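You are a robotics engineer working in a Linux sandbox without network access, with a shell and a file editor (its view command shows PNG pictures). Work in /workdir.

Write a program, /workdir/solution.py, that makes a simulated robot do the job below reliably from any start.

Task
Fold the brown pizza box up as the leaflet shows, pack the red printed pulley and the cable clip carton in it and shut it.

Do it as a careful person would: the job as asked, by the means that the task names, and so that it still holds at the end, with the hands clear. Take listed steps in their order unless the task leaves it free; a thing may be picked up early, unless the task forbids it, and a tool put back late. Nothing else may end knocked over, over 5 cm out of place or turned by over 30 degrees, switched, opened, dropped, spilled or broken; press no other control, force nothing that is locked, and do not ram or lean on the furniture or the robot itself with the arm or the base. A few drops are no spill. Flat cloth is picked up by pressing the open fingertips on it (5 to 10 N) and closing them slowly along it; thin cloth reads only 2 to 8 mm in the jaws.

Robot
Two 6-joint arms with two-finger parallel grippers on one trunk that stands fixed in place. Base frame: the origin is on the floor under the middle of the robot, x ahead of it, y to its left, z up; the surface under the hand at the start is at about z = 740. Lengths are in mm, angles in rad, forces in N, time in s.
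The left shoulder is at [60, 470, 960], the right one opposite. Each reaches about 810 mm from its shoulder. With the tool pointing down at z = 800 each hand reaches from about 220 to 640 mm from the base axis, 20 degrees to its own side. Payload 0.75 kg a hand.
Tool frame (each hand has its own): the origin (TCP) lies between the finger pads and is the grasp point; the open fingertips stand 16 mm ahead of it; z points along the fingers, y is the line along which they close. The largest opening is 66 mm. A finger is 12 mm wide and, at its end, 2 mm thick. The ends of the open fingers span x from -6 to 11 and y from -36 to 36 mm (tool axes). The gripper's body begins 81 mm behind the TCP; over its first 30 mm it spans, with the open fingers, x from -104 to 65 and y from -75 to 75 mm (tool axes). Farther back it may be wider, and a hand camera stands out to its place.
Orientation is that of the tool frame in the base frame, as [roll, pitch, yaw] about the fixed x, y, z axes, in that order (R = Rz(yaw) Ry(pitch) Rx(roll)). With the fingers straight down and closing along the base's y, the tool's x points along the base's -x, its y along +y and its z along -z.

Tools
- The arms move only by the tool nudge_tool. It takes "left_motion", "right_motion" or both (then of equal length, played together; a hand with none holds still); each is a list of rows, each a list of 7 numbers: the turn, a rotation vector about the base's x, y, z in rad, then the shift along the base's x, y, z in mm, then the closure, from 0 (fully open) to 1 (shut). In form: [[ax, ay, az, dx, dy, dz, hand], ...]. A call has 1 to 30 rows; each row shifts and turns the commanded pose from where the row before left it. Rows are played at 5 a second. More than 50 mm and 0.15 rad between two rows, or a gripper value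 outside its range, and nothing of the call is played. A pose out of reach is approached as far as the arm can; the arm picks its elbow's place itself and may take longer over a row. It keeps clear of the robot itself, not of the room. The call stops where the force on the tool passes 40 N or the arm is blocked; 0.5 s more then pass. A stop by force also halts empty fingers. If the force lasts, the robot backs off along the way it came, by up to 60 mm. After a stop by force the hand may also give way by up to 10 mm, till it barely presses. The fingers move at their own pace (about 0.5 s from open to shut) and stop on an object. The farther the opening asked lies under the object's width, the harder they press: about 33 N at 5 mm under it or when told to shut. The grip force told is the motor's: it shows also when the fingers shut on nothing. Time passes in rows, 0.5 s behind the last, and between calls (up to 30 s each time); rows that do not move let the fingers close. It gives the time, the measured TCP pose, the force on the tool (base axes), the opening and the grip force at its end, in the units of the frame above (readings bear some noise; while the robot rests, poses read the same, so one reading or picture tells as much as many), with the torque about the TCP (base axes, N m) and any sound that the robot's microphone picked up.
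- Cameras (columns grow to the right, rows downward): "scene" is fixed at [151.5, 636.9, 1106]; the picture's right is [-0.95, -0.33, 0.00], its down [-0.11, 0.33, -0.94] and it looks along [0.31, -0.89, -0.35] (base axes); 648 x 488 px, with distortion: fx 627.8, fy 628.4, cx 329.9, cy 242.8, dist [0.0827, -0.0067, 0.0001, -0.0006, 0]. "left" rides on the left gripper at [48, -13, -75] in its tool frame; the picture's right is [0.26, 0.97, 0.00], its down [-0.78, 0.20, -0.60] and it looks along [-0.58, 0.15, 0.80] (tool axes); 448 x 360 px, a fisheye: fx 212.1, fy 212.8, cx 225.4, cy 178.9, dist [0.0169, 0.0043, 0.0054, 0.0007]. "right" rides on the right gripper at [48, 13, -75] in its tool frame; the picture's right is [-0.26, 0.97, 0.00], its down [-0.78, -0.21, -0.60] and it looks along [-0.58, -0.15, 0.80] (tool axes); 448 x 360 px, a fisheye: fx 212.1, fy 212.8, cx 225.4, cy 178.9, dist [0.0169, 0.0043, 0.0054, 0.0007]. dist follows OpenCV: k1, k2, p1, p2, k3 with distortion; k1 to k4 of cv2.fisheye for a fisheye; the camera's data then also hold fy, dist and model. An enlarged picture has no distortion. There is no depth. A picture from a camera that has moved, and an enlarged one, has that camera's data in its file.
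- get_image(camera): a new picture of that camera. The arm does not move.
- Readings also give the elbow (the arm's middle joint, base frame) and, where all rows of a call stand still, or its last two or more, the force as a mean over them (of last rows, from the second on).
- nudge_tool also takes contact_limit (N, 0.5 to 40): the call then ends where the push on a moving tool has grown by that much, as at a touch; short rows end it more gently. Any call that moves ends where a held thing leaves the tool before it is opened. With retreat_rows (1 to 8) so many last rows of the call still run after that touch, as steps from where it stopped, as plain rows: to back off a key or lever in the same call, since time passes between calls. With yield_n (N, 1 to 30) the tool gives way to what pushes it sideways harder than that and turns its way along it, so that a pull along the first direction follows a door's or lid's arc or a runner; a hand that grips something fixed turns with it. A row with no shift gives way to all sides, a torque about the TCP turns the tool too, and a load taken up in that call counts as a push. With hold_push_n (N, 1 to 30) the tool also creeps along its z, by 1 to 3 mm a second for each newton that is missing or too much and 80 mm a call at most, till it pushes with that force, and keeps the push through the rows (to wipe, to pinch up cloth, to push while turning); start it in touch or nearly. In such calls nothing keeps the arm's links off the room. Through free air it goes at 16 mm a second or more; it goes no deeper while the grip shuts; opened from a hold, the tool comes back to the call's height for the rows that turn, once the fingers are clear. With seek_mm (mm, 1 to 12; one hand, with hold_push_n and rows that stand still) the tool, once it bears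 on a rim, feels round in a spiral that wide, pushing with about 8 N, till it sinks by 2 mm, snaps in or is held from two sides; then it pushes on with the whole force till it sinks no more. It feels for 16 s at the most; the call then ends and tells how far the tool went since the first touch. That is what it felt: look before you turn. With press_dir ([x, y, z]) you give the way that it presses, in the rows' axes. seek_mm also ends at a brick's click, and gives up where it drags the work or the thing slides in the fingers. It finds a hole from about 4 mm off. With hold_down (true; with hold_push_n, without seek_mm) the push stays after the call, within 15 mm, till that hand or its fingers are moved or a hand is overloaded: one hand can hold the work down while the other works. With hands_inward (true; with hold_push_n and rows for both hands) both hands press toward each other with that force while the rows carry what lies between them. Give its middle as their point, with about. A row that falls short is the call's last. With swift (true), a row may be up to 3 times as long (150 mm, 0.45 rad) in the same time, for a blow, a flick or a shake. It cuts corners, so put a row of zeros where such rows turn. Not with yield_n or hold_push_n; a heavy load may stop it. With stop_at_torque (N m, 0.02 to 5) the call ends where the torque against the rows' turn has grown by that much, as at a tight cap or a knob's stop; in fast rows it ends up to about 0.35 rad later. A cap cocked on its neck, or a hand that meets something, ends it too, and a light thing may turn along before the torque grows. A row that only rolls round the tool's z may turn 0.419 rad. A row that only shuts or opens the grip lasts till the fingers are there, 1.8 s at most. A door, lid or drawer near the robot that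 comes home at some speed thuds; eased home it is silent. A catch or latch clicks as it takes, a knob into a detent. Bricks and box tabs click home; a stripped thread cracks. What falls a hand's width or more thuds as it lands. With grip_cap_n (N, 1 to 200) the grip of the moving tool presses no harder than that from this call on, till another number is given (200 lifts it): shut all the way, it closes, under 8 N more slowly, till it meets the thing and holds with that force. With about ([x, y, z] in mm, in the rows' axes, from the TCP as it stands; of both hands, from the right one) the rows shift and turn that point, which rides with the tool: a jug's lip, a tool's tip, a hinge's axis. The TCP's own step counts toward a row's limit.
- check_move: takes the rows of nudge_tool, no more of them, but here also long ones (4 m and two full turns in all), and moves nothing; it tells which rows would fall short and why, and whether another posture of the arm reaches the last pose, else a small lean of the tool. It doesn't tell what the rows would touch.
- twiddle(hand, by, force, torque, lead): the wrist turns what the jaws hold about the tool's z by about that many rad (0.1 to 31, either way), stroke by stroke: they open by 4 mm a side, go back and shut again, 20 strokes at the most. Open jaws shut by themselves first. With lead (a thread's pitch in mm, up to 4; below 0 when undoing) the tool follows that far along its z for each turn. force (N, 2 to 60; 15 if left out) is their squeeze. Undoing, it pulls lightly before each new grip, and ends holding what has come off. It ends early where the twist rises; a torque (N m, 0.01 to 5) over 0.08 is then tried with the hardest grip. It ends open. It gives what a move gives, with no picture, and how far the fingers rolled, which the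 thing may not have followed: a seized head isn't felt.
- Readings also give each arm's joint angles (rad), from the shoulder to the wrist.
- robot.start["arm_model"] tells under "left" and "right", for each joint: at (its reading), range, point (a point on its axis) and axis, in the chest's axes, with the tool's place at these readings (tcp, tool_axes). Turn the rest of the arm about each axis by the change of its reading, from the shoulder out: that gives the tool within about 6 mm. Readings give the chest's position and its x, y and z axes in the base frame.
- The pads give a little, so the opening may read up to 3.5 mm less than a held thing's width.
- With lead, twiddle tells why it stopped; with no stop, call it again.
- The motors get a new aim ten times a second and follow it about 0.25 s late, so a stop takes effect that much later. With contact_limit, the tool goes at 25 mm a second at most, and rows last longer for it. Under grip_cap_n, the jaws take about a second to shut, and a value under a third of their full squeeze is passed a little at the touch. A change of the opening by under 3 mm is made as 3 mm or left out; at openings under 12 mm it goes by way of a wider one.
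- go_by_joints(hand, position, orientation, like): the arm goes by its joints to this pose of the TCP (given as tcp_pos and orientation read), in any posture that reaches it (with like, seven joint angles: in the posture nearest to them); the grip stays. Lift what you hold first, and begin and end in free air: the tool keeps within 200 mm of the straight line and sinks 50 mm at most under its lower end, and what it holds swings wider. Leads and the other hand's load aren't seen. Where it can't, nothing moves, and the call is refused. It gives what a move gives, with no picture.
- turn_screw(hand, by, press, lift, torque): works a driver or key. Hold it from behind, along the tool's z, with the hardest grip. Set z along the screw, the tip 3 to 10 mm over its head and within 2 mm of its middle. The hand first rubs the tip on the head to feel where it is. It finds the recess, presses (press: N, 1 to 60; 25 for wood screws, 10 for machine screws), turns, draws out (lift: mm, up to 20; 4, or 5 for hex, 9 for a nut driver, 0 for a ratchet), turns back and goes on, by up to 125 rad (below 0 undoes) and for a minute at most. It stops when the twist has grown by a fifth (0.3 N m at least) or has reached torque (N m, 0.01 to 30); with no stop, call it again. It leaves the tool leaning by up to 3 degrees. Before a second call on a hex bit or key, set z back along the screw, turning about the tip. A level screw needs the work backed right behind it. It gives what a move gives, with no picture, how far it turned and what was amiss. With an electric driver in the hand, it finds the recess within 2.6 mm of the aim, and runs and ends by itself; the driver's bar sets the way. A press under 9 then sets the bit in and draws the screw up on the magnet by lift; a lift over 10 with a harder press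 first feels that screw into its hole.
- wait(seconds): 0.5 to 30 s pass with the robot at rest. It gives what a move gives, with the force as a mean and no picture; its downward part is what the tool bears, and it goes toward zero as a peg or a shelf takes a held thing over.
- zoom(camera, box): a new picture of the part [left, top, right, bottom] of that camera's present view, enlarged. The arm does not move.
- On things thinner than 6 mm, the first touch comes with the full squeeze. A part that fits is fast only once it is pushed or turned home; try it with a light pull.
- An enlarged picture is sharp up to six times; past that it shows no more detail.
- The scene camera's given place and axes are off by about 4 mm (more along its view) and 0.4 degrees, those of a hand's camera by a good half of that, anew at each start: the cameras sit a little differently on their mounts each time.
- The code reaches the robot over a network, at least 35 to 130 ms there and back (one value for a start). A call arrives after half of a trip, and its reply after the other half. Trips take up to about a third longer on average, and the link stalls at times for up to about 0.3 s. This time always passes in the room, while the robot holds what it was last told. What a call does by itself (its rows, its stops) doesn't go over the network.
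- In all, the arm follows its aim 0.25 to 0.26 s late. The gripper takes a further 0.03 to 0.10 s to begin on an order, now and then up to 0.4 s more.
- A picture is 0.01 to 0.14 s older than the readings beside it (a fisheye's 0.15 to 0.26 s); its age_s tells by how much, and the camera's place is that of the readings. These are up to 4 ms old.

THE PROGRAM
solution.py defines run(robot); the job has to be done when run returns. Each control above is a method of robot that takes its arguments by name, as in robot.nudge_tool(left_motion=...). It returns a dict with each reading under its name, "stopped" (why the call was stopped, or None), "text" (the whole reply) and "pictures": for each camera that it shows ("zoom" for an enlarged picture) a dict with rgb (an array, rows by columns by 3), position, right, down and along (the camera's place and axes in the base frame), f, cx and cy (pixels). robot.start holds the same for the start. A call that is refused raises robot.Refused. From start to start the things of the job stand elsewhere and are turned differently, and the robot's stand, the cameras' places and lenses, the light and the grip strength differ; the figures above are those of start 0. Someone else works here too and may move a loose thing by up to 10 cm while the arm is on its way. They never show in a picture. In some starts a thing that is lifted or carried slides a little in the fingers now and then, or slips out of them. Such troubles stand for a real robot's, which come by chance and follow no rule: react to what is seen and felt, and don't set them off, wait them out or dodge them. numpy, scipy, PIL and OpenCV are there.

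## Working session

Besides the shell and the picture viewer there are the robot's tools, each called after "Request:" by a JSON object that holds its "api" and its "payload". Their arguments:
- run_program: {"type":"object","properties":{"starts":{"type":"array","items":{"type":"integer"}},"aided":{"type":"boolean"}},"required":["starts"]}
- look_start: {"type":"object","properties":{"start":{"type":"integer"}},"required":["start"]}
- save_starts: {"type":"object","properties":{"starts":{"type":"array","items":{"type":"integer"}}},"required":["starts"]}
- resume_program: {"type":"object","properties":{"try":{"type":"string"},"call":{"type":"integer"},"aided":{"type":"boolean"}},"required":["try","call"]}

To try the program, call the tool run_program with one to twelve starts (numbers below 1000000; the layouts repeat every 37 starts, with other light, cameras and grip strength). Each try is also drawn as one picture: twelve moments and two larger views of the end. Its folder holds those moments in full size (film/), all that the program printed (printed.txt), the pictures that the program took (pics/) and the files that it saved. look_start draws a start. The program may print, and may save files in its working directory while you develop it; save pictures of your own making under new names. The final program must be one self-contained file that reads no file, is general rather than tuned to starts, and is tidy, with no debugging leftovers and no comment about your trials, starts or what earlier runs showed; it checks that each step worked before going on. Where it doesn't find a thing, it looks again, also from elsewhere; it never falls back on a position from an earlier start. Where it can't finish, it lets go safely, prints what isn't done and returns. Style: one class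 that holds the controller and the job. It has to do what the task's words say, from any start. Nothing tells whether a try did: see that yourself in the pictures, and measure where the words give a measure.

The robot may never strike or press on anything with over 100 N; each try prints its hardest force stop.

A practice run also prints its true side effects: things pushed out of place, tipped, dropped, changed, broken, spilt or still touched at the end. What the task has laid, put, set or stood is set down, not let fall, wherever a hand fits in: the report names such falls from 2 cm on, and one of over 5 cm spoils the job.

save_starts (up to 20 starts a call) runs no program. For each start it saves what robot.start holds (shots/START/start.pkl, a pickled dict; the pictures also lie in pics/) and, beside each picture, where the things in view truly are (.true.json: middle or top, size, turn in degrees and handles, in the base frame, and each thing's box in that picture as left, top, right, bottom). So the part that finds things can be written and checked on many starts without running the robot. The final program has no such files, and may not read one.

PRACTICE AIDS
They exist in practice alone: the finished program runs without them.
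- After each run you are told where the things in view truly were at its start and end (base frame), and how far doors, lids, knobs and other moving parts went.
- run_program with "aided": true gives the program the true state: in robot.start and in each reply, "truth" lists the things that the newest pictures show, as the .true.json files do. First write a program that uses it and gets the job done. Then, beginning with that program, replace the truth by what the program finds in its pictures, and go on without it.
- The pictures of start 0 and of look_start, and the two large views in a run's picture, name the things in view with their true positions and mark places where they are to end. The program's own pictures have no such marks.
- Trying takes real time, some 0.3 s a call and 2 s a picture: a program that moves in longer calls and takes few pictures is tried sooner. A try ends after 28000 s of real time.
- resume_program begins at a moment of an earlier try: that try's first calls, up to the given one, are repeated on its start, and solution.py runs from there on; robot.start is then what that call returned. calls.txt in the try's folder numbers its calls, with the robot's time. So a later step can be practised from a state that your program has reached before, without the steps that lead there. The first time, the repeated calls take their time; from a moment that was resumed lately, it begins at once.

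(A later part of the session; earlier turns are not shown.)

```bash
cd /workdir; ls dev; ls; wc -l dev/p*.py
```

```text
an1.py
an2.py
base0.py
col.py
e1.py
e2.py
e3.py
e4.py
e5.py
e6.py
harness.py
kin0.py
ld.py
mk.py
p1_head.py
p2_motion.py
p3_vision.py
t1.py
t2.py
vis0.py
dev
lg
lgs
m1.png
m2.png
m3.png
pics
runs
shots
solution.py
start0
  146 dev/p1_head.py
  166 dev/p2_motion.py
  199 dev/p3_vision.py
  511 total
```

```bash
cd /workdir/dev; cat p1_head.py p2_motion.py
```

```text
"""Fold the pizza box as its leaflet shows, pack the pulley and the carton, and shut it.

Lengths are in mm, forces in N. The box frame has its origin under the middle of the box's floor,
X toward the far side wall and Y toward the front wall.
"""
from types import SimpleNamespace

import cv2
import numpy as np
from scipy.spatial.transform import Rotation

HANDS = ("left", "right")
TABLE = 740.0
CARD = 2.6
EX, EY, EZ = np.eye(3)

# The arms: joints in use, their dead band from friction (rad) and their stiffness (N mm / rad).
JOINTS = [0, 1, 3, 4, 5, 6]
DEAD_BAND = np.array([3.0, 11.5, 7.0, 3.0, 4.0, 2.0]) * 1e-3
STIFFNESS = np.array([65.0, 240.0, 380.0, 50.0, 120.0, 40.0]) * 1e3
SPAN = 66.0
TIP = np.array([4.0, 0.0, 16.0])


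def mirrored(half):
    return half + [(-x, y) for x, y in reversed(half)]


# The blank lying flat: panel -> parent, a point of its crease, the axis that folds it up, its outline.
PANELS = {
    "floor": (None, (0, 0), EZ, mirrored([(81.5, -86.6), (81.5, 86.6)])),
    "front": ("floor", (0, 86.6), EX, mirrored([(81.5, 86.6), (81.5, 135.6)])),
    "rim": ("front", (0, 135.6), EX, mirrored([(78.7, 135.6), (78.7, 142.5)])),
    "inner": ("rim", (0, 142.5), EX, mirrored([(78.7, 142.5), (75.5, 189.1), (61.5, 189.1), (60, 192),
                                               (28.5, 192), (27, 189.1)])),
    "back": ("floor", (0, -86.6), -EX, mirrored([(81.5, -135.7), (81.5, -86.6)])),
    "lid": ("back", (0, -135.7), -EX, mirrored([(77.4, -298.7), (77.4, -135.7)])),
    "flap": ("lid", (0, -298.7), -EX, mirrored([(60.5, -339), (72, -298.7)])),
}
SIDES = {"near": -1, "far": 1}
for _side, _sign in SIDES.items():
    for _part, _parent, _crease, _axis, _outline in (
        ("wall", "floor", (81.5, 0), -_sign * EY, [(81.5, -83.3), (130.5, -83.3), (130.5, 83.3), (81.5, 83.3)]),
        ("front ear", _side + " wall", (0, 83.3), EX,
         [(84.5, 83.3), (128.5, 83.3), (128.5, 122.3), (118, 142.6), (84.5, 142.6)]),
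        ("back ear", _side + " wall", (0, -83.3), -EX,
         [(84.5, -140.3), (118.5, -140.3), (128.5, -120.5), (128.5, -83.3), (84.5, -83.3)]),
        ("wing", "lid", (77.4, 0), -_sign * EY,
         [(77.4, -290.9), (118, -276.4), (118, -187.4), (110, -171), (100, -156), (89, -146.5), (77.4, -141.8)]),
    ):
        PANELS[f"{_side} {_part}"] = (_parent, (_sign * _crease[0], _crease[1]), _axis,
                                      [(_sign * x, y) for x, y in _outline][::_sign])

# The estimate: the box's x, y and yaw, each crease's angle, and for each hand the offsets of its joints
# and of its camera on the mount. The last six numbers take up the play of the arm in a single picture.
CREASE = {name: 2 + index for index, name in enumerate(PANELS) if index}
OFFSETS = {"left": slice(17, 23), "right": slice(29, 35)}
MOUNT = {"left": slice(23, 29), "right": slice(35, 41)}
PLAY = slice(41, 47)


class Trouble(Exception):
    """A step that can't be finished."""


def unit(v):
    v = np.asarray(v, float)
    return v / np.linalg.norm(v)


def spin(vector):
    return cv2.Rodrigues(np.asarray(vector, float))[0]


def turn(axis, degrees):
    return spin(np.asarray(axis, float) * np.radians(degrees))


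def rotvec(matrix):
    return Rotation.from_matrix(matrix).as_rotvec()


def frame(rotation=np.eye(3), position=(0, 0, 0)):
    pose = np.eye(4)
    pose[:3, :3], pose[:3, 3] = rotation, position
    return pose


def carry(pose, points):
    return np.asarray(points, float) @ pose[:3, :3].T + pose[:3, 3]


def nudged(pose, twist):
    return frame(spin(twist[3:]) @ pose[:3, :3], pose[:3, 3] + twist[:3])


def twist_between(a, b):
    return np.r_[b[:3, 3] - a[:3, 3], rotvec(b[:3, :3] @ a[:3, :3].T)]


def attitude(yaw, lean_x=0.0, lean_y=0.0):
    """Fingers down, closing along Y turned by yaw, the wrist leaning toward +X and +Y (degrees)."""
    return turn(EX, -lean_y) @ turn(EY, lean_x) @ turn(EZ, yaw) @ np.diag([-1.0, 1.0, -1.0])


def project(lens, points):
    """Pixels of points given in the axes of a fisheye camera."""
    radius = np.hypot(points[..., 0], points[..., 1]) + 1e-9
    angle = np.arctan2(radius, points[..., 2])
    bent = angle * np.polyval([*lens["dist"][3::-1], 1], angle ** 2) / radius
    return points[..., :2] * bent[..., None] * (lens["f"], lens["fy"]) + (lens["cx"], lens["cy"])


def sample(image, pixels):
    pixels = np.clip(pixels, -9, 2000).astype(np.float32)
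    return cv2.remap(image, pixels[..., 0], pixels[..., 1], cv2.INTER_LINEAR)


def strongest_step(image, usable, pixels, normals, reach, least, most=np.inf):
    """Along each normal, how far off the image drops most steeply, and whether that is a clear edge."""
    offsets = np.arange(-reach - 2, reach + 2.01, 0.5)
    line = pixels[:, None] + normals[:, None] * offsets[:, None]
    values, valid = sample(image, line), sample(usable, line) > 0.99
    drop = (values[:, :-6] - values[:, 6:]) * (valid[:, :-6] & valid[:, 3:-3] & valid[:, 6:])
    drop[drop > most] = 0
    nearness = 1 - 0.3 * (offsets[4:-4] / reach) ** 2
    best, row = (drop[:, 1:-1] * nearness).argmax(1) + 1, np.arange(len(pixels))
    before, peak, after = drop[row, best - 1], drop[row, best], drop[row, best + 1]
    fine = np.clip(0.25 * (before - after) / np.minimum(before - 2 * peak + after, -1e-6), -0.5, 0.5)
    return offsets[best + 3] + fine, (peak > least) & (before > 0) & (after > 0)


def along_outline(outline, step):
    """Points along a counter-clockwise outline, with their tangents and outward normals."""
    outline, found = np.array(outline, float), []
    for a, b in zip(outline, np.roll(outline, -1, 0)):
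        length = np.linalg.norm(b - a)
        if length > 8:
            count, (tx, ty) = max(1, int(length / step)), (b - a) / length
            for share in (np.arange(count) + 0.5) / count:
                found.append([[*(a + (b - a) * share), CARD / 2], [tx, ty, 0], [ty, -tx, 0]])
    return np.array(found).reshape(-1, 3, 3)


EDGES = {name: along_outline(panel[3], 6) for name, panel in PANELS.items()}


class Job:
    def __init__(self, robot):
        self.robot = robot
        self.reading = robot.start
        self.arms = {hand: self.make_arm(hand) for hand in HANDS}
        self.start_estimate()
        for hand, arm in self.arms.items():
            arm.goal = self.pose(hand)

    # ------------------------------------------------------------------ the arms

    def make_arm(self, hand):
        model, chest = self.reading["arm_model"][hand], np.array(self.reading["chest position"])
        axes = np.array(model["axis"])[JOINTS]
        home = np.array(model["at"])[JOINTS]
        tool = Rotation.from_matrix(np.array(model["tool_axes"]).T).as_matrix()
        return SimpleNamespace(
            home=home, limits=np.array(model["range"])[JOINTS], points=np.array(model["point"])[JOINTS] + chest,
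            axes=axes / np.linalg.norm(axes, axis=1)[:, None], tool=frame(tool, np.array(model["tcp"]) + chest),
            joints=home, command=self.read_pose(hand), goal=None, heading=np.zeros(6), bias=np.zeros(6),
            push=np.zeros(3), width=SPAN)

    def read_pose(self, hand):
        rotation = Rotation.from_euler("xyz", self.reading[hand + "_orientation"]).as_matrix()
        return frame(rotation, self.reading[hand + "_tcp_pos"])

    def read_joints(self, hand):
        return np.array(self.reading[hand + "_joint angles"])[JOINTS]

    def force(self, hand):
        return np.array(self.reading[hand + "_force"])

    def forward(self, hand, joints):
        """The tool's pose and Jacobian at these joint angles."""
        arm, pose, axes, points = self.arms[hand], np.eye(4), [], []
        for axis, point, angle in zip(arm.axes, arm.points, joints - arm.home):
            axes.append(pose[:3, :3] @ axis)
            points.append(carry(pose, point))
            rotation = spin(axis * angle)
            pose = pose @ frame(rotation, point - rotation @ point)
        pose, axes = pose @ arm.tool, np.array(axes)
        return pose, np.vstack([np.cross(axes, pose[:3, 3] - points).T, axes.T])

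    def inverse(self, hand, pose, joints):
        """Joint angles for a pose, sought from the given ones; their Jacobian; what is missing in mm."""
        scale = np.array([1, 1, 1, 200, 200, 200.0])
        for _ in range(30):
            now, jacobian = self.forward(hand, joints)
            error = twist_between(now, pose) * scale
            if np.abs(error).max() < 0.02:
                break
            weighted = jacobian * scale[:, None]
            step = np.linalg.solve(weighted.T @ weighted + 9 * np.eye(6), weighted.T @ error)
            joints = joints + step * min(1, 0.3 / np.abs(step).max())
        return joints, jacobian, np.abs(error).max()

    def pose(self, hand):
        """Where the tool truly is, by its reading and the offsets found for its joints."""
        jacobian = self.forward(hand, self.read_joints(hand))[1]
        return nudged(self.read_pose(hand), jacobian @ self.joint_offsets(hand))

    def tip(self, hand, finger=0):
        """A fingertip (finger -1 or 1), or the point between both, in the box frame."""
        point = TIP + EY * finger * self.reading[hand + "_gripper_width"] / 2
        return carry(np.linalg.inv(self.box_frame()) @ self.pose(hand), point)

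    def aim(self, point, rotation, width=0.0, finger=0, stride=45.0, push=(0, 0, 0), base=None):
        """A waypoint that brings a fingertip to a point of the box frame, pushing with a force."""
        base = self.box_frame() if base is None else base
        position = np.asarray(point, float) - rotation @ (TIP + EY * finger * width / 2)
        return SimpleNamespace(pose=base @ frame(rotation, position), width=width, stride=stride,
                               push=base[:3, :3] @ np.asarray(push, float))

    def shifted(self, hand, shift=(0, 0, 0), width=None, stride=45.0, push=(0, 0, 0)):
        """A waypoint at the hand's present goal, shifted along the box frame's axes."""
        arm, axes = self.arms[hand], self.box_frame()[:3, :3]
        return SimpleNamespace(pose=nudged(arm.goal, np.r_[axes @ shift, 0, 0, 0]), stride=stride,
                               width=arm.width if width is None else width, push=axes @ np.asarray(push, float))

    def command_for(self, hand, jacobian):
        """The command that brings the tool to its goal: it leads each joint by its friction, its sag and the push."""
        arm = self.arms[hand]
        lead = arm.bias + DEAD_BAND * arm.heading - self.joint_offsets(hand) + jacobian[:3].T @ arm.push / STIFFNESS
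        return nudged(arm.goal, jacobian @ lead)

    def rows_for(self, hand, waypoints):
        """The rows that take a hand through the waypoints."""
        arm, rows = self.arms[hand], []
        for point in waypoints:
            start, start_push, way = arm.goal, arm.push, twist_between(arm.goal, point.pose)
            count = int(max(1, np.ceil(np.linalg.norm(way[:3]) / point.stride - 0.01),
                            np.ceil(np.linalg.norm(way[3:]) / 0.13)))
            for share in np.arange(1, count + 1) / count:
                pose = nudged(start, way * share)
                joints, jacobian, missing = self.inverse(hand, pose, arm.joints)
                if missing > 3 or (joints < arm.limits[:, 0]).any() or (joints > arm.limits[:, 1]).any():
                    raise Trouble(f"the {hand} hand can't reach {pose[:3, 3].round()}")
                arm.heading = np.clip(arm.heading + (joints - arm.joints) / 0.0015, -1, 1)
                arm.joints, arm.goal, arm.push = joints, pose, start_push + (point.push - start_push) * share
                command = self.command_for(hand, jacobian)
                step = twist_between(arm.command, command)
                parts = int(max(1, np.ceil(np.linalg.norm(step[:3]) / 49.5), np.ceil(np.linalg.norm(step[3:]) / 0.148)))
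                rows += [[*(step[3:] / parts), *(step[:3] / parts), 1 - point.width / SPAN]] * parts
                arm.command = command
            arm.width = point.width
        return [[float(value) for value in row] for row in rows]

    def move(self, tracks, free=False, **options):
        """Play waypoints (hand -> list) together. Returns False where the robot ended the move early."""
        saved = {hand: dict(vars(self.arms[hand])) for hand in tracks}
        try:
            rows = {hand: self.rows_for(hand, waypoints) for hand, waypoints in tracks.items()}
        except Trouble:
            for hand in tracks:
                vars(self.arms[hand]).update(saved[hand])
            raise
        count = max(map(len, rows.values()))
        for hand, listed in rows.items():
            listed += [[0.0] * 6 + listed[-1][6:]] * (count - len(listed))
        for first in range(0, count, 30):
            motion = {hand + "_motion": listed[first:first + 30] for hand, listed in rows.items()}
            self.reading = self.robot.nudge_tool(**motion, **options)
            if self.reading["stopped"] or "short by" in self.reading["text"]:
                for hand in tracks:
                    self.start_afresh(hand)
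                return False
        for hand in tracks if free else ():
            self.learn_sag(hand)
        return True

    def start_afresh(self, hand):
        """After a stop the robot's command is the measured pose."""
        arm = self.arms[hand]
        arm.command, arm.goal, arm.joints = self.read_pose(hand), self.pose(hand), self.read_joints(hand)
        arm.heading, arm.push = np.zeros(6), np.zeros(3)

    def take_stock(self, hand):
        """Count the way on from where the tool is, whatever the robot's command has become."""
        arm = self.arms[hand]
        arm.goal, arm.joints = self.pose(hand), self.read_joints(hand)
        arm.command = self.command_for(hand, self.forward(hand, arm.joints)[1])

    def learn_sag(self, hand):
        arm = self.arms[hand]
        jacobian = self.forward(hand, arm.joints)[1] * np.array([1, 1, 1, 200, 200, 200.0])[:, None]
        error = twist_between(self.pose(hand), arm.goal) * [1, 1, 1, 200, 200, 200]
        arm.bias = arm.bias + 0.7 * np.linalg.solve(jacobian.T @ jacobian + 900 * np.eye(6), jacobian.T @ error)

    def lag(self, hand):
        """How far the tool is from its goal, along the box frame's axes."""
        return self.box_frame()[:3, :3].T @ (self.pose(hand)[:3, 3] - self.arms[hand].goal[:3, 3])

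    def touch_down(self, hand, height, push, finger=0):
        """Lower a fingertip onto a surface at about this height of the box frame and keep pushing on it."""
        arm, before, press = self.arms[hand], self.force(hand)[2], (0, 0, -push)
        gap = self.tip(hand, finger)[2] - self.lag(hand)[2] - height
        self.move({hand: [self.shifted(hand, (0, 0, -gap), stride=12), self.shifted(hand, (0, 0, -gap), push=press)]})
        for _ in range(5):
            if self.force(hand)[2] - before > 0.5 * push + 1:
                lag = self.lag(hand)
                if lag[2] > 1.2:
                    self.move({hand: [self.shifted(hand, lag, push=press)]})
                return self.tip(hand, finger)[2]
            self.move({hand: [self.shifted(hand, (0, 0, -2), push=press)]})
        raise Trouble(f"the {hand} hand finds nothing to bear on")
```

```bash
cd /workdir/dev; cat p3_vision.py harness.py mk.py
```

```text
    # ------------------------------------------------------------------ seeing

    def start_estimate(self):
        self.state = np.zeros(47)
        hand = [0.006, 0.008, 0.008, 0.025, 0.025, 0.06] + [2.5] * 3 + [0.004] * 3
        self.spread = np.diag(np.array([1, 1, 1] + [0.05] * 14 + hand + hand + [1] * 6, float) ** 2)

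    def joint_offsets(self, hand):
        return self.state[OFFSETS[hand]]

    def box_frame(self, state=None):
        x, y, yaw = (self.state if state is None else state)[:3]
        return frame(turn(EZ, yaw), (x, y, TABLE))

    def angle(self, panel):
        return self.state[CREASE[panel]]

    def loosen(self, indices, sigmas):
        """Admit that these numbers of the estimate may have changed."""
        indices = np.arange(len(self.state))[indices]
        self.spread[indices, indices] += np.square(sigmas)

    def expect(self, angles, sigma):
        """Take creases to stand at about these angles from now on."""
        for panel, angle in angles.items():
            index = CREASE[panel]
            self.spread[index], self.spread[:, index] = 0, 0
            self.state[index], self.spread[index, index] = angle, sigma ** 2

    def folded(self, state=None, **angles):
        """For each panel, the transform from the flat blank to its place in the box frame."""
        state, poses = self.state if state is None else state, {"floor": np.eye(4)}
        for name, index in CREASE.items():
            parent, crease, axis, _ = PANELS[name]
            rotation, point = turn(axis, angles.get(name, state[index])), np.array([*crease, CARD / 2])
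            poses[name] = poses[parent] @ frame(rotation, point - rotation @ point)
        return poses

    def picture(self, hand):
        """A picture of a hand's camera, with what the fits need of it."""
        shot = self.robot.get_image(camera=hand)["pictures"][hand]
        return self.prepared(hand, shot)

    def prepared(self, hand, shot):
        rgb = shot["rgb"].astype(np.float32) + 4
        bright = rgb.max(2)
        dark = (cv2.GaussianBlur(bright, (0, 0), 1) < 0.36 * np.percentile(bright, 80)).astype(np.uint8)
        dark = cv2.dilate(cv2.morphologyEx(dark, cv2.MORPH_OPEN, np.ones((5, 5))), np.ones((5, 5)))
        axes = Rotation.from_matrix(np.column_stack([shot["right"], shot["down"], shot["along"]])).as_matrix()
        tool = self.read_pose(hand)
        return SimpleNamespace(
            hand=hand, lens=shot, rgb=rgb, tool=tool, mount=np.linalg.inv(tool) @ frame(axes, shot["position"]),
            jacobian=self.forward(hand, self.read_joints(hand))[1], width=self.reading[hand + "_gripper_width"],
            brown=cv2.GaussianBlur(np.log(rgb[..., 0] / rgb[..., 2]), (0, 0), 0.8),
            light=cv2.GaussianBlur(np.log(rgb.mean(2)), (0, 0), 0.6), usable=(1 - dark).astype(np.float32))

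    def camera(self, view, state=None):
        """The camera's true pose in the base frame."""
        state = self.state if state is None else state
        tool = nudged(view.tool, view.jacobian @ state[OFFSETS[view.hand]] + state[PLAY])
        return tool @ nudged(view.mount, state[MOUNT[view.hand]])

    def box_to_camera(self, view, state=None):
        return np.linalg.inv(self.camera(view, state)) @ self.box_frame(state)

    def in_camera(self, view, names, points, state):
        """Points of the flat blank, each on its named panel, in the camera's axes."""
        to_camera, placed = self.box_to_camera(view, state), np.empty_like(points)
        for name, pose in self.folded(state).items():
            placed[names == name] = carry(to_camera @ pose, points[names == name])
        return placed

    def box_mask(self, view, state=None):
        """Where the box shows in the picture, by the estimate."""
        to_camera, mask = self.box_to_camera(view, state), np.zeros(view.brown.shape, np.uint8)
        for name, pose in self.folded(state).items():
            corners = np.array(PANELS[name][3], float)
            ring = np.concatenate([np.linspace(a, b, 8, endpoint=False) for a, b in zip(corners, np.roll(corners, -1, 0))])
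            for height in (0, CARD):
                pixels = project(view.lens, carry(to_camera @ pose, np.c_[ring, np.full(len(ring), height)]))
                cv2.fillPoly(mask, [np.round(pixels * 8).astype(np.int32)], 1, shift=3)
        return mask.astype(np.float32)

    def silhouette(self, view, state):
        """Points of the box's outline against its background: panel, point of the blank, pixel, normal."""
        names = np.concatenate([[name] * len(edges) for name, edges in EDGES.items()])
        points, tangents, outward = np.concatenate(list(EDGES.values())).transpose(1, 0, 2)

        def pixels_of(places):
            return project(view.lens, self.in_camera(view, names, places, state))

        pixels = pixels_of(points)
        normals = (pixels_of(points + tangents) - pixels)[:, ::-1] * (1, -1)
        long_enough = np.linalg.norm(normals, axis=1) > 0.15
        normals /= np.linalg.norm(normals, axis=1)[:, None] + 1e-9
        mask = self.box_mask(view, state)
        normals *= np.where(sample(mask, (pixels + 5 * normals)[None])[0]
                            > sample(mask, (pixels - 5 * normals)[None])[0], -1, 1)[:, None]
        outer_face = np.sign(((pixels_of(points + EZ) - pixels) * normals).sum(1))
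        points = points + np.outer(outer_face, EZ) * CARD / 2
        pixels = pixels_of(points)
        across = pixels[:, None] + normals[:, None] * np.array([-3, 2, 4])[:, None]
        inside, beside, beyond = sample(mask, across).T
        keep = (inside > 0.5) & (beside < 0.1) & (beyond < 0.1) & long_enough & (sample(view.usable, across).min(1) > 0.99)
        return names[keep], points[keep], pixels[keep], normals[keep]

    def fit(self, view, reaches, measure):
        """Refine the estimate on edges that measure(state, reach) finds; returns the share that fits."""
        self.spread[PLAY], self.spread[:, PLAY], self.state[PLAY] = 0, 0, 0
        self.loosen(PLAY, [0.5] * 3 + [0.003] * 3)
        prior, state, knowledge = self.state, self.state.copy(), np.linalg.inv(self.spread)
        steps = np.r_[[0.05] * 17, [1e-4] * 6 + [0.05] * 3 + [1e-4] * 3 + [1e-4] * 6 + [0.05] * 3 + [1e-4] * 3,
                      [0.05] * 3 + [1e-4] * 3]
        active = np.r_[:17, OFFSETS[view.hand], MOUNT[view.hand], PLAY]
        for reach in reaches:
            residuals, expected = measure(state, reach)
            misfit = residuals(state)
            if len(misfit) < 12:
                return 0.0
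            slopes = np.zeros((len(misfit), len(state)))
            for index in active:
                slopes[:, index] = (residuals(state + np.eye(len(state))[index] * steps[index]) - misfit) / steps[index]
            change = np.zeros(len(state))
            for _ in range(5):
                weights = 1 / (1 + ((misfit + slopes @ change) / (reach / 5)) ** 2) / max(1.0, reach / 4) ** 2
                normal = knowledge + slopes.T @ (slopes * weights[:, None])
                change = -np.linalg.solve(normal, slopes.T @ (weights * misfit) + knowledge @ (state - prior))
            state = state + change
        share = np.sum(np.abs(residuals(state)) < 1.2) / expected
        if share > 0.45:
            self.state, self.spread = state, np.linalg.inv(normal)
        return share

    def fit_box(self, view, reach=12):
        def measure(state, reach):
            names, points, pixels, normals = self.silhouette(view, state)
            if not len(names):
                return lambda _: np.zeros(0), 1
            offsets, clear = strongest_step(view.brown, view.usable, pixels, normals, reach, 0.09, 1.0)
            edges = pixels + normals * offsets[:, None]
            return (lambda trial: ((project(view.lens, self.in_camera(view, names, points, trial)) - edges)
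                                   * normals).sum(1)[clear]), len(names)

        self.loosen(OFFSETS[view.hand], [0.001, 0.0015, 0.0015, 0.004, 0.004, 0.006])
        return self.fit(view, [r for r in (28, 20, 12, 8, 5, 3) if r <= reach], measure)

    def fit_fingers(self, view):
        """Find the camera's place on its mount from the outline of the open fingers."""
        back, lines = np.arange(2, 34, 2.0), []
        for sign in (-1, 1):
            half, middle = view.width / 2, (4, sign * (view.width / 2 + 4), -4)
            for x, y, z in ((9 + 0.21 * back, half + 1.2 + 0.46 * back, 16 - back),
                            (-1 - 0.385 * back, half + 0.083 * back, 16 - back),
                            (np.arange(1.0, 8), np.full(7, half), np.full(7, 16))):
                line = np.c_[x, sign * y, z]
                lines.append(np.stack([line, line + (line[1] - line[0]), np.tile(middle, (len(line), 1))]))
        lines = np.concatenate(lines, 1)

        def pixels_of(points, state):
            return project(view.lens, carry(np.linalg.inv(nudged(view.mount, state[MOUNT[view.hand]])), points))

        def measure(state, reach):
            pixels, ahead, inside = pixels_of(lines, state)
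            normals = (ahead - pixels)[:, ::-1] * (1, -1)
            normals *= (np.sign(((pixels - inside) * normals).sum(1)) / np.linalg.norm(normals, axis=1))[:, None]
            level = cv2.GaussianBlur(view.rgb.mean(2), (0, 0), 0.6) / np.percentile(view.rgb.mean(2), 80)
            offsets, clear = strongest_step(-level, np.ones_like(level), pixels, normals, reach, 0.15)
            edges = pixels + normals * offsets[:, None]
            return (lambda trial: ((pixels_of(lines[0], trial) - edges) * normals).sum(1)[clear]), len(pixels)

        return self.fit(view, (12, 8, 5, 3), measure)

    def from_above(self, view, image, height, low, high, cell):
        """An image laid out on a level plane: rows run along the base's x, columns along its y."""
        x, y = np.meshgrid(np.arange(low[0], high[0], cell), np.arange(low[1], high[1], cell), indexing="ij")
        plane = np.stack([x, y, np.full(x.shape, TABLE + height)], -1)
        return sample(image, project(view.lens, carry(np.linalg.inv(self.camera(view)), plane)))

    def find_blank(self, view):
        """Search the table for the flat blank, then fit it; returns the share of its outline that fits."""
        low, high, cell, half = np.array([-250, -750]), np.array([1000, 850]), 5, 76
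        brown = self.from_above(view, view.brown, CARD, low, high, cell)
        seen = self.from_above(view, view.usable, CARD, low, high, cell) > 0.99
        table, card = np.percentile(brown[90:180, 90:220][seen[90:180, 90:220]], [20, 85])
        evidence = ((np.clip((brown - table) / (card - table), 0, 1) - 0.5) * seen * (brown < 2 * card - table))
        best = -np.inf
        for yaw in range(-180, 180, 4):
            shape = np.zeros((2 * half + 1, 2 * half + 1), np.uint8)
            for panel in PANELS.values():
                corners = np.array(panel[3]) @ turn(EZ, yaw)[:2, :2].T / cell + half
                cv2.fillPoly(shape, [np.round(corners[:, ::-1]).astype(np.int32)], 1)
            template = 2.0 * shape - cv2.dilate(shape, np.ones((11, 11)))
            scores = cv2.matchTemplate(evidence.astype(np.float32), template.astype(np.float32), cv2.TM_CCORR)
            if scores.max() > best:
                best = scores.max()
                self.state[:3] = [*(low + (np.array(np.unravel_index(scores.argmax(), scores.shape)) + half) * cell), yaw]
        self.loosen(slice(0, 3), [40, 40, 10])
        return self.fit_box(view, 20)

import pickle, time, base64, traceback, zlib
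np.set_printoptions(precision=1,suppress=True,linewidth=200)
SHORT={'right side':'nS','left side':'fS','right front ear':'nFE','left front ear':'fFE','right back ear':'nBE','left back ear':'fBE','front wall':'FW','wall top':'WT','inner wall':'IW','back wall':'BW','lid':'LID','right lid wing':'nW','left lid wing':'fW','lid flap':'FL'}
class Watchdog(BaseException): pass
class Proxy:
    def __init__(s,robot,calls,limit,simlimit):
        s._r=robot; s.start=robot.start; s.Refused=robot.Refused; s.n=calls; s.n0=calls; s.limit=limit; s.simlimit=simlimit; s.t0=robot.start.get('t',0); s.t=s.t0
        s.out=open('log.txt','w'); s.truth={}; s.pics=[]; s.note(robot.start); s.job=None; s.states={}; s.raw=[]
    def note(s,r):
        s.fresh=set()
        for t in r.get('truth') or []: s.truth[t['name']]=t; s.fresh.add(t['name'])
    def tr(s):
        b=s.truth.get('brown pizza box')
        if not b: return ''
        return 'box[%d %d %d] %.0f%s '%(*b['centre'],(b['yaw'])%360-180,' t%s'%b['tilt'] if b.get('tilt') else '')+' '.join('%s=%.1f'%(v,s.truth['brown pizza box '+k]['now']) for k,v in SHORT.items() if 'brown pizza box '+k in s.fresh and abs(s.truth['brown pizza box '+k]['now'])>0.45)
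    def log(s,*a):
        print(*a,file=s.out); s.out.flush()
    def __getattr__(s,name):
        def call(**kw):
            s.n+=1
            if s.n-s.n0>s.limit or s.t-s.t0>s.simlimit: raise Watchdog('limit')
            j=s.job
            r=getattr(s._r,name)(**kw); s.note(r); s.t=r.get('t',s.t)
            if name in('get_image','zoom') and j is not None:
                s.pics.append(dict(n=s.n,cam=kw['camera'],pic=list(r['pictures'].values())[0],truth=r.get('truth'),state=s.dump()))
                s.log('#%d pic %s'%(s.n,kw['camera']),s.tr())
            elif 't' in r and j is not None:
                old=j.reading; j.reading=r
                s.raw.append((s.n,{k:v for k,v in r.items() if k!='pictures'},{h:a.command.copy() for h,a in j.arms.items()}))
                ex=[l for l in r['text'].split('\n') if not l.startswith(('t:','left_','right_','chest','left joints','right joints','stops so far'))]
                s.log('#%d %.0fs'%(s.n,s.t),*['%s tip%s lag%s F%s w%.0f'%(h[0].upper(),j.tip(h),j.lag(h),j.box_frame()[:3,:3].T@j.force(h),r[h+'_gripper_width']) for h in HANDS if h+'_motion' in kw or name=='wait'],s.tr(),*[('!! '+e[:200]) for e in ex])
                j.reading=old
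            return r
        return call
    def dump(s):
        d={k:v for k,v in vars(s.job).items() if k!='robot' and not callable(v)}
        d['reading']={k:v for k,v in d['reading'].items() if k not in('pictures','truth')}
        return zlib.compress(pickle.dumps(d))
    def mark(s,name):
        s.states[name]=(s.n,s.dump()); s.log('== mark',name,'call',s.n); pickle.dump(s.states,open('states.pkl','wb'))
def run(robot):
    P=Proxy(robot,RESUME[0] if RESUME else 0,CALL_LIMIT,SIM_LIMIT)
    if RESUME:
        j=Job.__new__(Job); vars(j).update(pickle.loads(zlib.decompress(base64.b64decode(RESUME[1])))); j.robot=P
    else: j=Job(P)
    P.job=j
    try: experiment(j,P)
    except BaseException as e:
        P.log(traceback.format_exc()[-900:]); print('EXC',repr(e)[:200])
    pickle.dump(P.pics,open('pics.pkl','wb')); pickle.dump(P.raw,open('raw.pkl','wb'))
import os,re
START=int(re.search(r'start(\d+)',os.getcwd()).group(1)) if re.search(r'start(\d+)',os.getcwd()) else 0
def look(j,P,h,reach=12):
    v=j.picture(h); sh=j.fit_box(v,reach)
    P.log('  fit',h,round(sh,2),j.state[:3],' '.join('%s=%.0f'%(k,j.angle(k)) for k in CREASE if abs(j.angle(k))>1),'dq',(j.joint_offsets(h)*1000).round())
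    return sh
def ang(P,n): return P.truth['brown pizza box '+{v:k for k,v in SHORT.items()}[n]]['now']
#!/usr/bin/env python3
# usage: mk.py experiment.py [run_folder mark]
import sys,pickle,base64,os
d='/workdir/dev/'
parts=['p1_head.py','p2_motion.py','p3_vision.py' if os.path.exists(d+'p3_vision.py') else 'p3_stub.py']+(['p4_job.py'] if os.path.exists(d+'p4_job.py') else [])
src=''.join(open(d+p).read() for p in parts)
res=None
if len(sys.argv)>2:
    import glob
    f=glob.glob('/workdir/runs/'+sys.argv[2]+'*/states.pkl')[0]
    n,b=pickle.load(open(f,'rb'))[sys.argv[3]]; res=(n,base64.b64encode(b).decode()); print('resume',f.split('/')[-2],'call',n)
src+='\nRESUME=%r\nCALL_LIMIT=400\nSIM_LIMIT=700\n'%(res,)+open(d+'harness.py').read()+open(d+sys.argv[1]).read()
compile(src,'s','exec'); open('/workdir/solution.py','w').write(src)
```

```bash
cd /workdir/dev; cat e6.py col.py ld.py t2.py; cat ../lg ../lgs
```

```text
CALL_LIMIT=90; SIM_LIMIT=150
def ear(j,P):
    L=attitude(0,0,8); w=66
    def at(y,z,push=(0,0,0)): return j.aim((-101,y,z),L,w,1,stride=25,push=push)
    def arc(a,r,f=0,stride=8):
        d=np.array([0,np.cos(np.radians(a)),np.sin(np.radians(a))])
        return j.aim(np.array([-101,83.3,z0])+r*d,L,w,1,stride=stride,push=-f*d)
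    j.move({'left':[j.shifted('left',(0,0,40)),at(148,50),at(148,10)]},free=True)
    look(j,P,'left')
    z0=j.touch_down('left',0,4,1); P.log('z0',z0)
    j.move({'left':[at(142.6,z0,(0,-3,-2)),at(142.6,z0,(0,-7,-3)),arc(14,59,7,2),arc(28,59,7,3),arc(45,59,5,4),arc(55,52,0,4)]})
    for a,hold in ((75,0),(95,0),(115,0),(115,0),(115,15),(140,0)):
        j.move({'left':[arc(a-20,52),arc(a,52)]})
        if hold: j.reading=P.wait(seconds=hold)
        j.move({'left':[arc(a-20,52),arc(a-40,52)]})
    j.reading=P.wait(seconds=20)
def experiment(j,P):
    V=START//37%4
    for h in HANDS: j.fit_fingers(j.prepared(h,j.reading['pictures'][h]))
    W=frame(position=(0,0,TABLE))
    j.move({'left':[j.aim((380,170,230),attitude(-90,0,5),66,base=W)],'right':[j.aim((380,-250,230),attitude(90,0,-5),66,base=W)]},free=True)
    j.find_blank(j.picture('left')); look(j,P,'right',28)
    H=attitude(0,0,-40); L=[attitude(-100,-12,12),attitude(-90,-12,0),attitude(-90,-22,0),attitude(-90,-8,0)][V]; N=[15,15,12,0][V]; w=35; Y=20
    j.move({'right':[j.aim((5,-20,70),H,66)],'left':[j.aim((-137,Y+10,70),L,66,-1)]},free=True)
    look(j,P,'left'); look(j,P,'right')
    j.move({'right':[j.aim((5,-8,14),H)],'left':[j.aim((-137,Y,12),L,w,-1)]},free=True)
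    j.touch_down('right',CARD,22)
    j.loosen(slice(0,3),[2,2,.7]); look(j,P,'left')
    if V==3: return ear(j,P)
    j.move({'left':[j.aim((-135,Y,8),L,w,-1)]},free=True)
    z0=j.touch_down('left',0,4,-1); P.log('z0',z0)
    P.mark('a')
    def at(x,z,push=(0,0,0)): return j.aim((x,Y,z),L,w,-1,stride=8,push=push)
    j.move({'left':[at(-130.5,z0,(3,0,-2)),at(-130.5,z0,(6,0,-3)),at(-130.5,z0,(10,0,-3)),at(-130.5,z0,(N,0,-3))],'right':[j.shifted('right',push=(-x,0,-22)) for x in (0,2,4,N*.5)]})
    d=j.box_frame()[:3,0]
    for dz in (3.5,2.5,2.5,2.5):
        j.reading=P.nudge_tool(left_motion=[[0,0,0,0,0,dz,1-w/66]]*5,hold_push_n=N-2,press_dir=list(map(float,d)))
        P.log(j.tip('left',-1),j.tip('right'))
        if ang(P,'nS')>45 or j.tip('left',-1)[0]>-105: break
    j.picture('left')
    if ang(P,'nS')<12: return
    P.mark('b')
    for a in (65,90,105,115):
        for k in range(2):
            j.take_stock('left')
            j.move({'left':[at(-81.5-43*np.cos(np.radians(a)),1.3+43*np.sin(np.radians(a)),j.box_frame()[:3,:3].T@j.arms['left'].push)]})
        P.log(j.tip('left',-1),j.tip('right'))
    j.move({'left':[j.shifted('left',(-50,0,5),stride=15)],'right':[j.shifted('right',push=(0,0,-22))]})
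    j.reading=P.wait(seconds=2); j.picture('left')
from ld import *
from scipy.spatial import cKDTree
def boxpts(lo,hi,s=6):
    g=np.stack(np.meshgrid(*[np.linspace(a,b,max(2,int((b-a)/s)+1)) for a,b in zip(lo,hi)],indexing='ij'),-1).reshape(-1,3)
    return g[((g==lo)|(g==hi)).any(1)]
def hand_parts(hand,w):
    f=[]
    for s in(-1,1):
        for b in np.arange(0,94,2.):
            x0=-1-.385*min(b,68); x1=9+.21*min(b,52)+(.6*(min(b,66)-52) if b>52 else 0); y0=w/2+.083*min(b,50); y1=w/2+1.2+.46*min(b,50)
            for x in np.linspace(x0,x1,5): f+=[(x,s*y0,16-b),(x,s*y1,16-b)]
            for x in (x0,x1): f+=[(x,s*(y0+y1)/2,16-b)]
    cy=-13 if hand=='left' else 13
    body=[(36*np.cos(a),36*np.sin(a),z) for a in np.arange(0,6.28,.2) for z in np.arange(-235,-100,6.)]
    return dict(finger=np.array(f),rail=boxpts((-32,-75,-102),(30,75,-77)),cam=boxpts((34,cy-14,-95),(65,cy+14,-66)),bracket=boxpts((-110,-25,-152),(-30,25,-103)),body=np.array(body))
def placed(j,hand,wp):
    q,J,miss=j.inverse(hand,wp.pose,wp.__dict__.get('q',seed(j,hand,wp.pose)))
    parts={k:carry(wp.pose,v) for k,v in hand_parts(hand,wp.width).items()}
    arm=j.arms[hand]; pose=np.eye(4); pts=[]
    for axis,point,a in zip(arm.axes,arm.points,q-arm.home):
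        pts.append(carry(pose,point)); R=spin(axis*a); pose=pose@frame(R,point-R@point)
    e,wr=pts[2],carry(wp.pose,(0,0,-200)); d=unit(wr-e); u=unit(np.cross(d,EZ)); v=np.cross(d,u)
    parts['forearm']=np.array([e+(wr-e)*t+38*(u*np.cos(a)+v*np.sin(a)) for t in np.linspace(0,1,40) for a in np.arange(0,6.28,.3)])
    return parts,q,miss
def seed(j,hand,pose):
    arm=j.arms[hand]; q=arm.home.copy(); start=j.forward(hand,q)[0]; way=twist_between(start,pose)
    for s in np.linspace(.1,1,10): q=j.inverse(hand,nudged(start,way*s),q)[0]
    return q
def gap(A,B):
    best=(1e9,)
    for ka,a in A.items():
        t=cKDTree(a)
        for kb,b in B.items():
            d=t.query(b)[0].min()
            if d<best[0]: best=(round(d),ka,kb)
    return best
def card(j,**ang):
    out={}
    for n,p in j.folded(**{k.replace('_',' '):v for k,v in ang.items()}).items():
        o=np.array(PANELS[n][3],np.float32); g=np.stack(np.meshgrid(np.arange(o[:,0].min(),o[:,0].max()+.1,3),np.arange(o[:,1].min(),o[:,1].max()+.1,3)),-1).reshape(-1,2)
        g=np.array([q for q in g if cv2.pointPolygonTest(o,(float(q[0]),float(q[1])),False)>=0]+list(np.concatenate([np.linspace(a,b,40) for a,b in zip(o,np.roll(o,-1,0))])))
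        out[n]=carry(j.box_frame()@p,np.c_[g,np.full(len(g),1.3)])
    return out
def fresh(x=395,y=40,th=0):
    class R: start=pickle.load(open('/workdir/shots/2/start.pkl','rb'))
    j=Job(R); j.state[:3]=x,y,th; return j
def report(j,L=None,R=None,tag='',**ang):
    P={};s=tag
    for h,wp in(('left',L),('right',R)):
        if wp is None: continue
        P[h],q,miss=placed(j,h,wp); lim=j.arms[h].limits
        reach=np.linalg.norm(carry(wp.pose,(0,0,-200))-(60,470*(1 if h=='left' else -1),960))
        low={k:v for k,v in P[h].items() if k!='finger'}
        s+=' | %s q%s%s reach %.0f minx %.0f z %.0f'%(h[0],q.round(1),' LIM' if ((q<lim[:,0])|(q>lim[:,1])).any() else '',reach,min(v[:,0].min() for v in low.values()),min(v[:,2].min() for v in low.values())-TABLE)+(' MISS%.0f'%miss if miss>1 else '')
        if ang: s+=' card%s'%(gap(low,card(j,**ang)),)
    if len(P)==2: s+=' | hands %s'%(gap(P['left'],P['right']),)
    print(s.replace("'",""))
import pickle,zlib,glob,numpy as np
src=''.join(open('/workdir/dev/'+p).read() for p in ['p1_head.py','p2_motion.py','p3_vision.py']+(['p4_job.py'] if glob.glob('/workdir/dev/p4_job.py') else []))
exec(src)
np.set_printoptions(precision=2,suppress=True,linewidth=200)
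def load(run,mark):
    n,b=pickle.load(open(glob.glob('/workdir/runs/'+run+'*/states.pkl')[0],'rb'))[mark]
    j=Job.__new__(Job); vars(j).update(pickle.loads(zlib.decompress(b))); return j
def pics(run):
    out=[]
    for p in pickle.load(open(glob.glob('/workdir/runs/'+run+'*/pics.pkl')[0],'rb')):
        j=Job.__new__(Job); vars(j).update(pickle.loads(zlib.decompress(p['state']))); p['job']=j; out.append(p)
    return out
from col import *
j=fresh(); print(j.arms['left'].limits.T)
for hy,hl in ((0,(-10,-35)),(0,(0,-40)),(-90,(0,-40)),(90,(0,-40)),(180,(0,-40))):
    H=j.aim((5,0,2.6),attitude(hy,*hl))
    for yaw in(-90,):
      for side,s in(('near',-1),('far',1)):
        A=attitude(yaw,12*s,20)
        f=s*(1 if yaw<0 else -1)
        report(j,j.aim((s*131,15,0),A,35,f),H,f'H{hy} {side} 0')
        report(j,j.aim((s*62,15,38),A,35,f),H,f'H{hy} {side} 115')
#!/bin/bash
f=$(ls -d /workdir/runs/${1}* | tail -1); date +%T; echo $f; sed 's/\. / /g; s/  */ /g; s/\[ /[/g; s/ \]/]/g; s/\.0\([],]\)/\1/g' $f/log.txt | cut -c1-${W:-330}
#!/bin/bash
# last N lines of all logs of a run
for f in /workdir/runs/${1}*; do echo $f; sed 's/\. / /g; s/  */ /g; s/\[ /[/g; s/ \]/]/g; s/\.0\([],]\)/\1/g' $f/log.txt | tail -n ${2:-12} | cut -c1-${W:-260}; done; date +%T
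```

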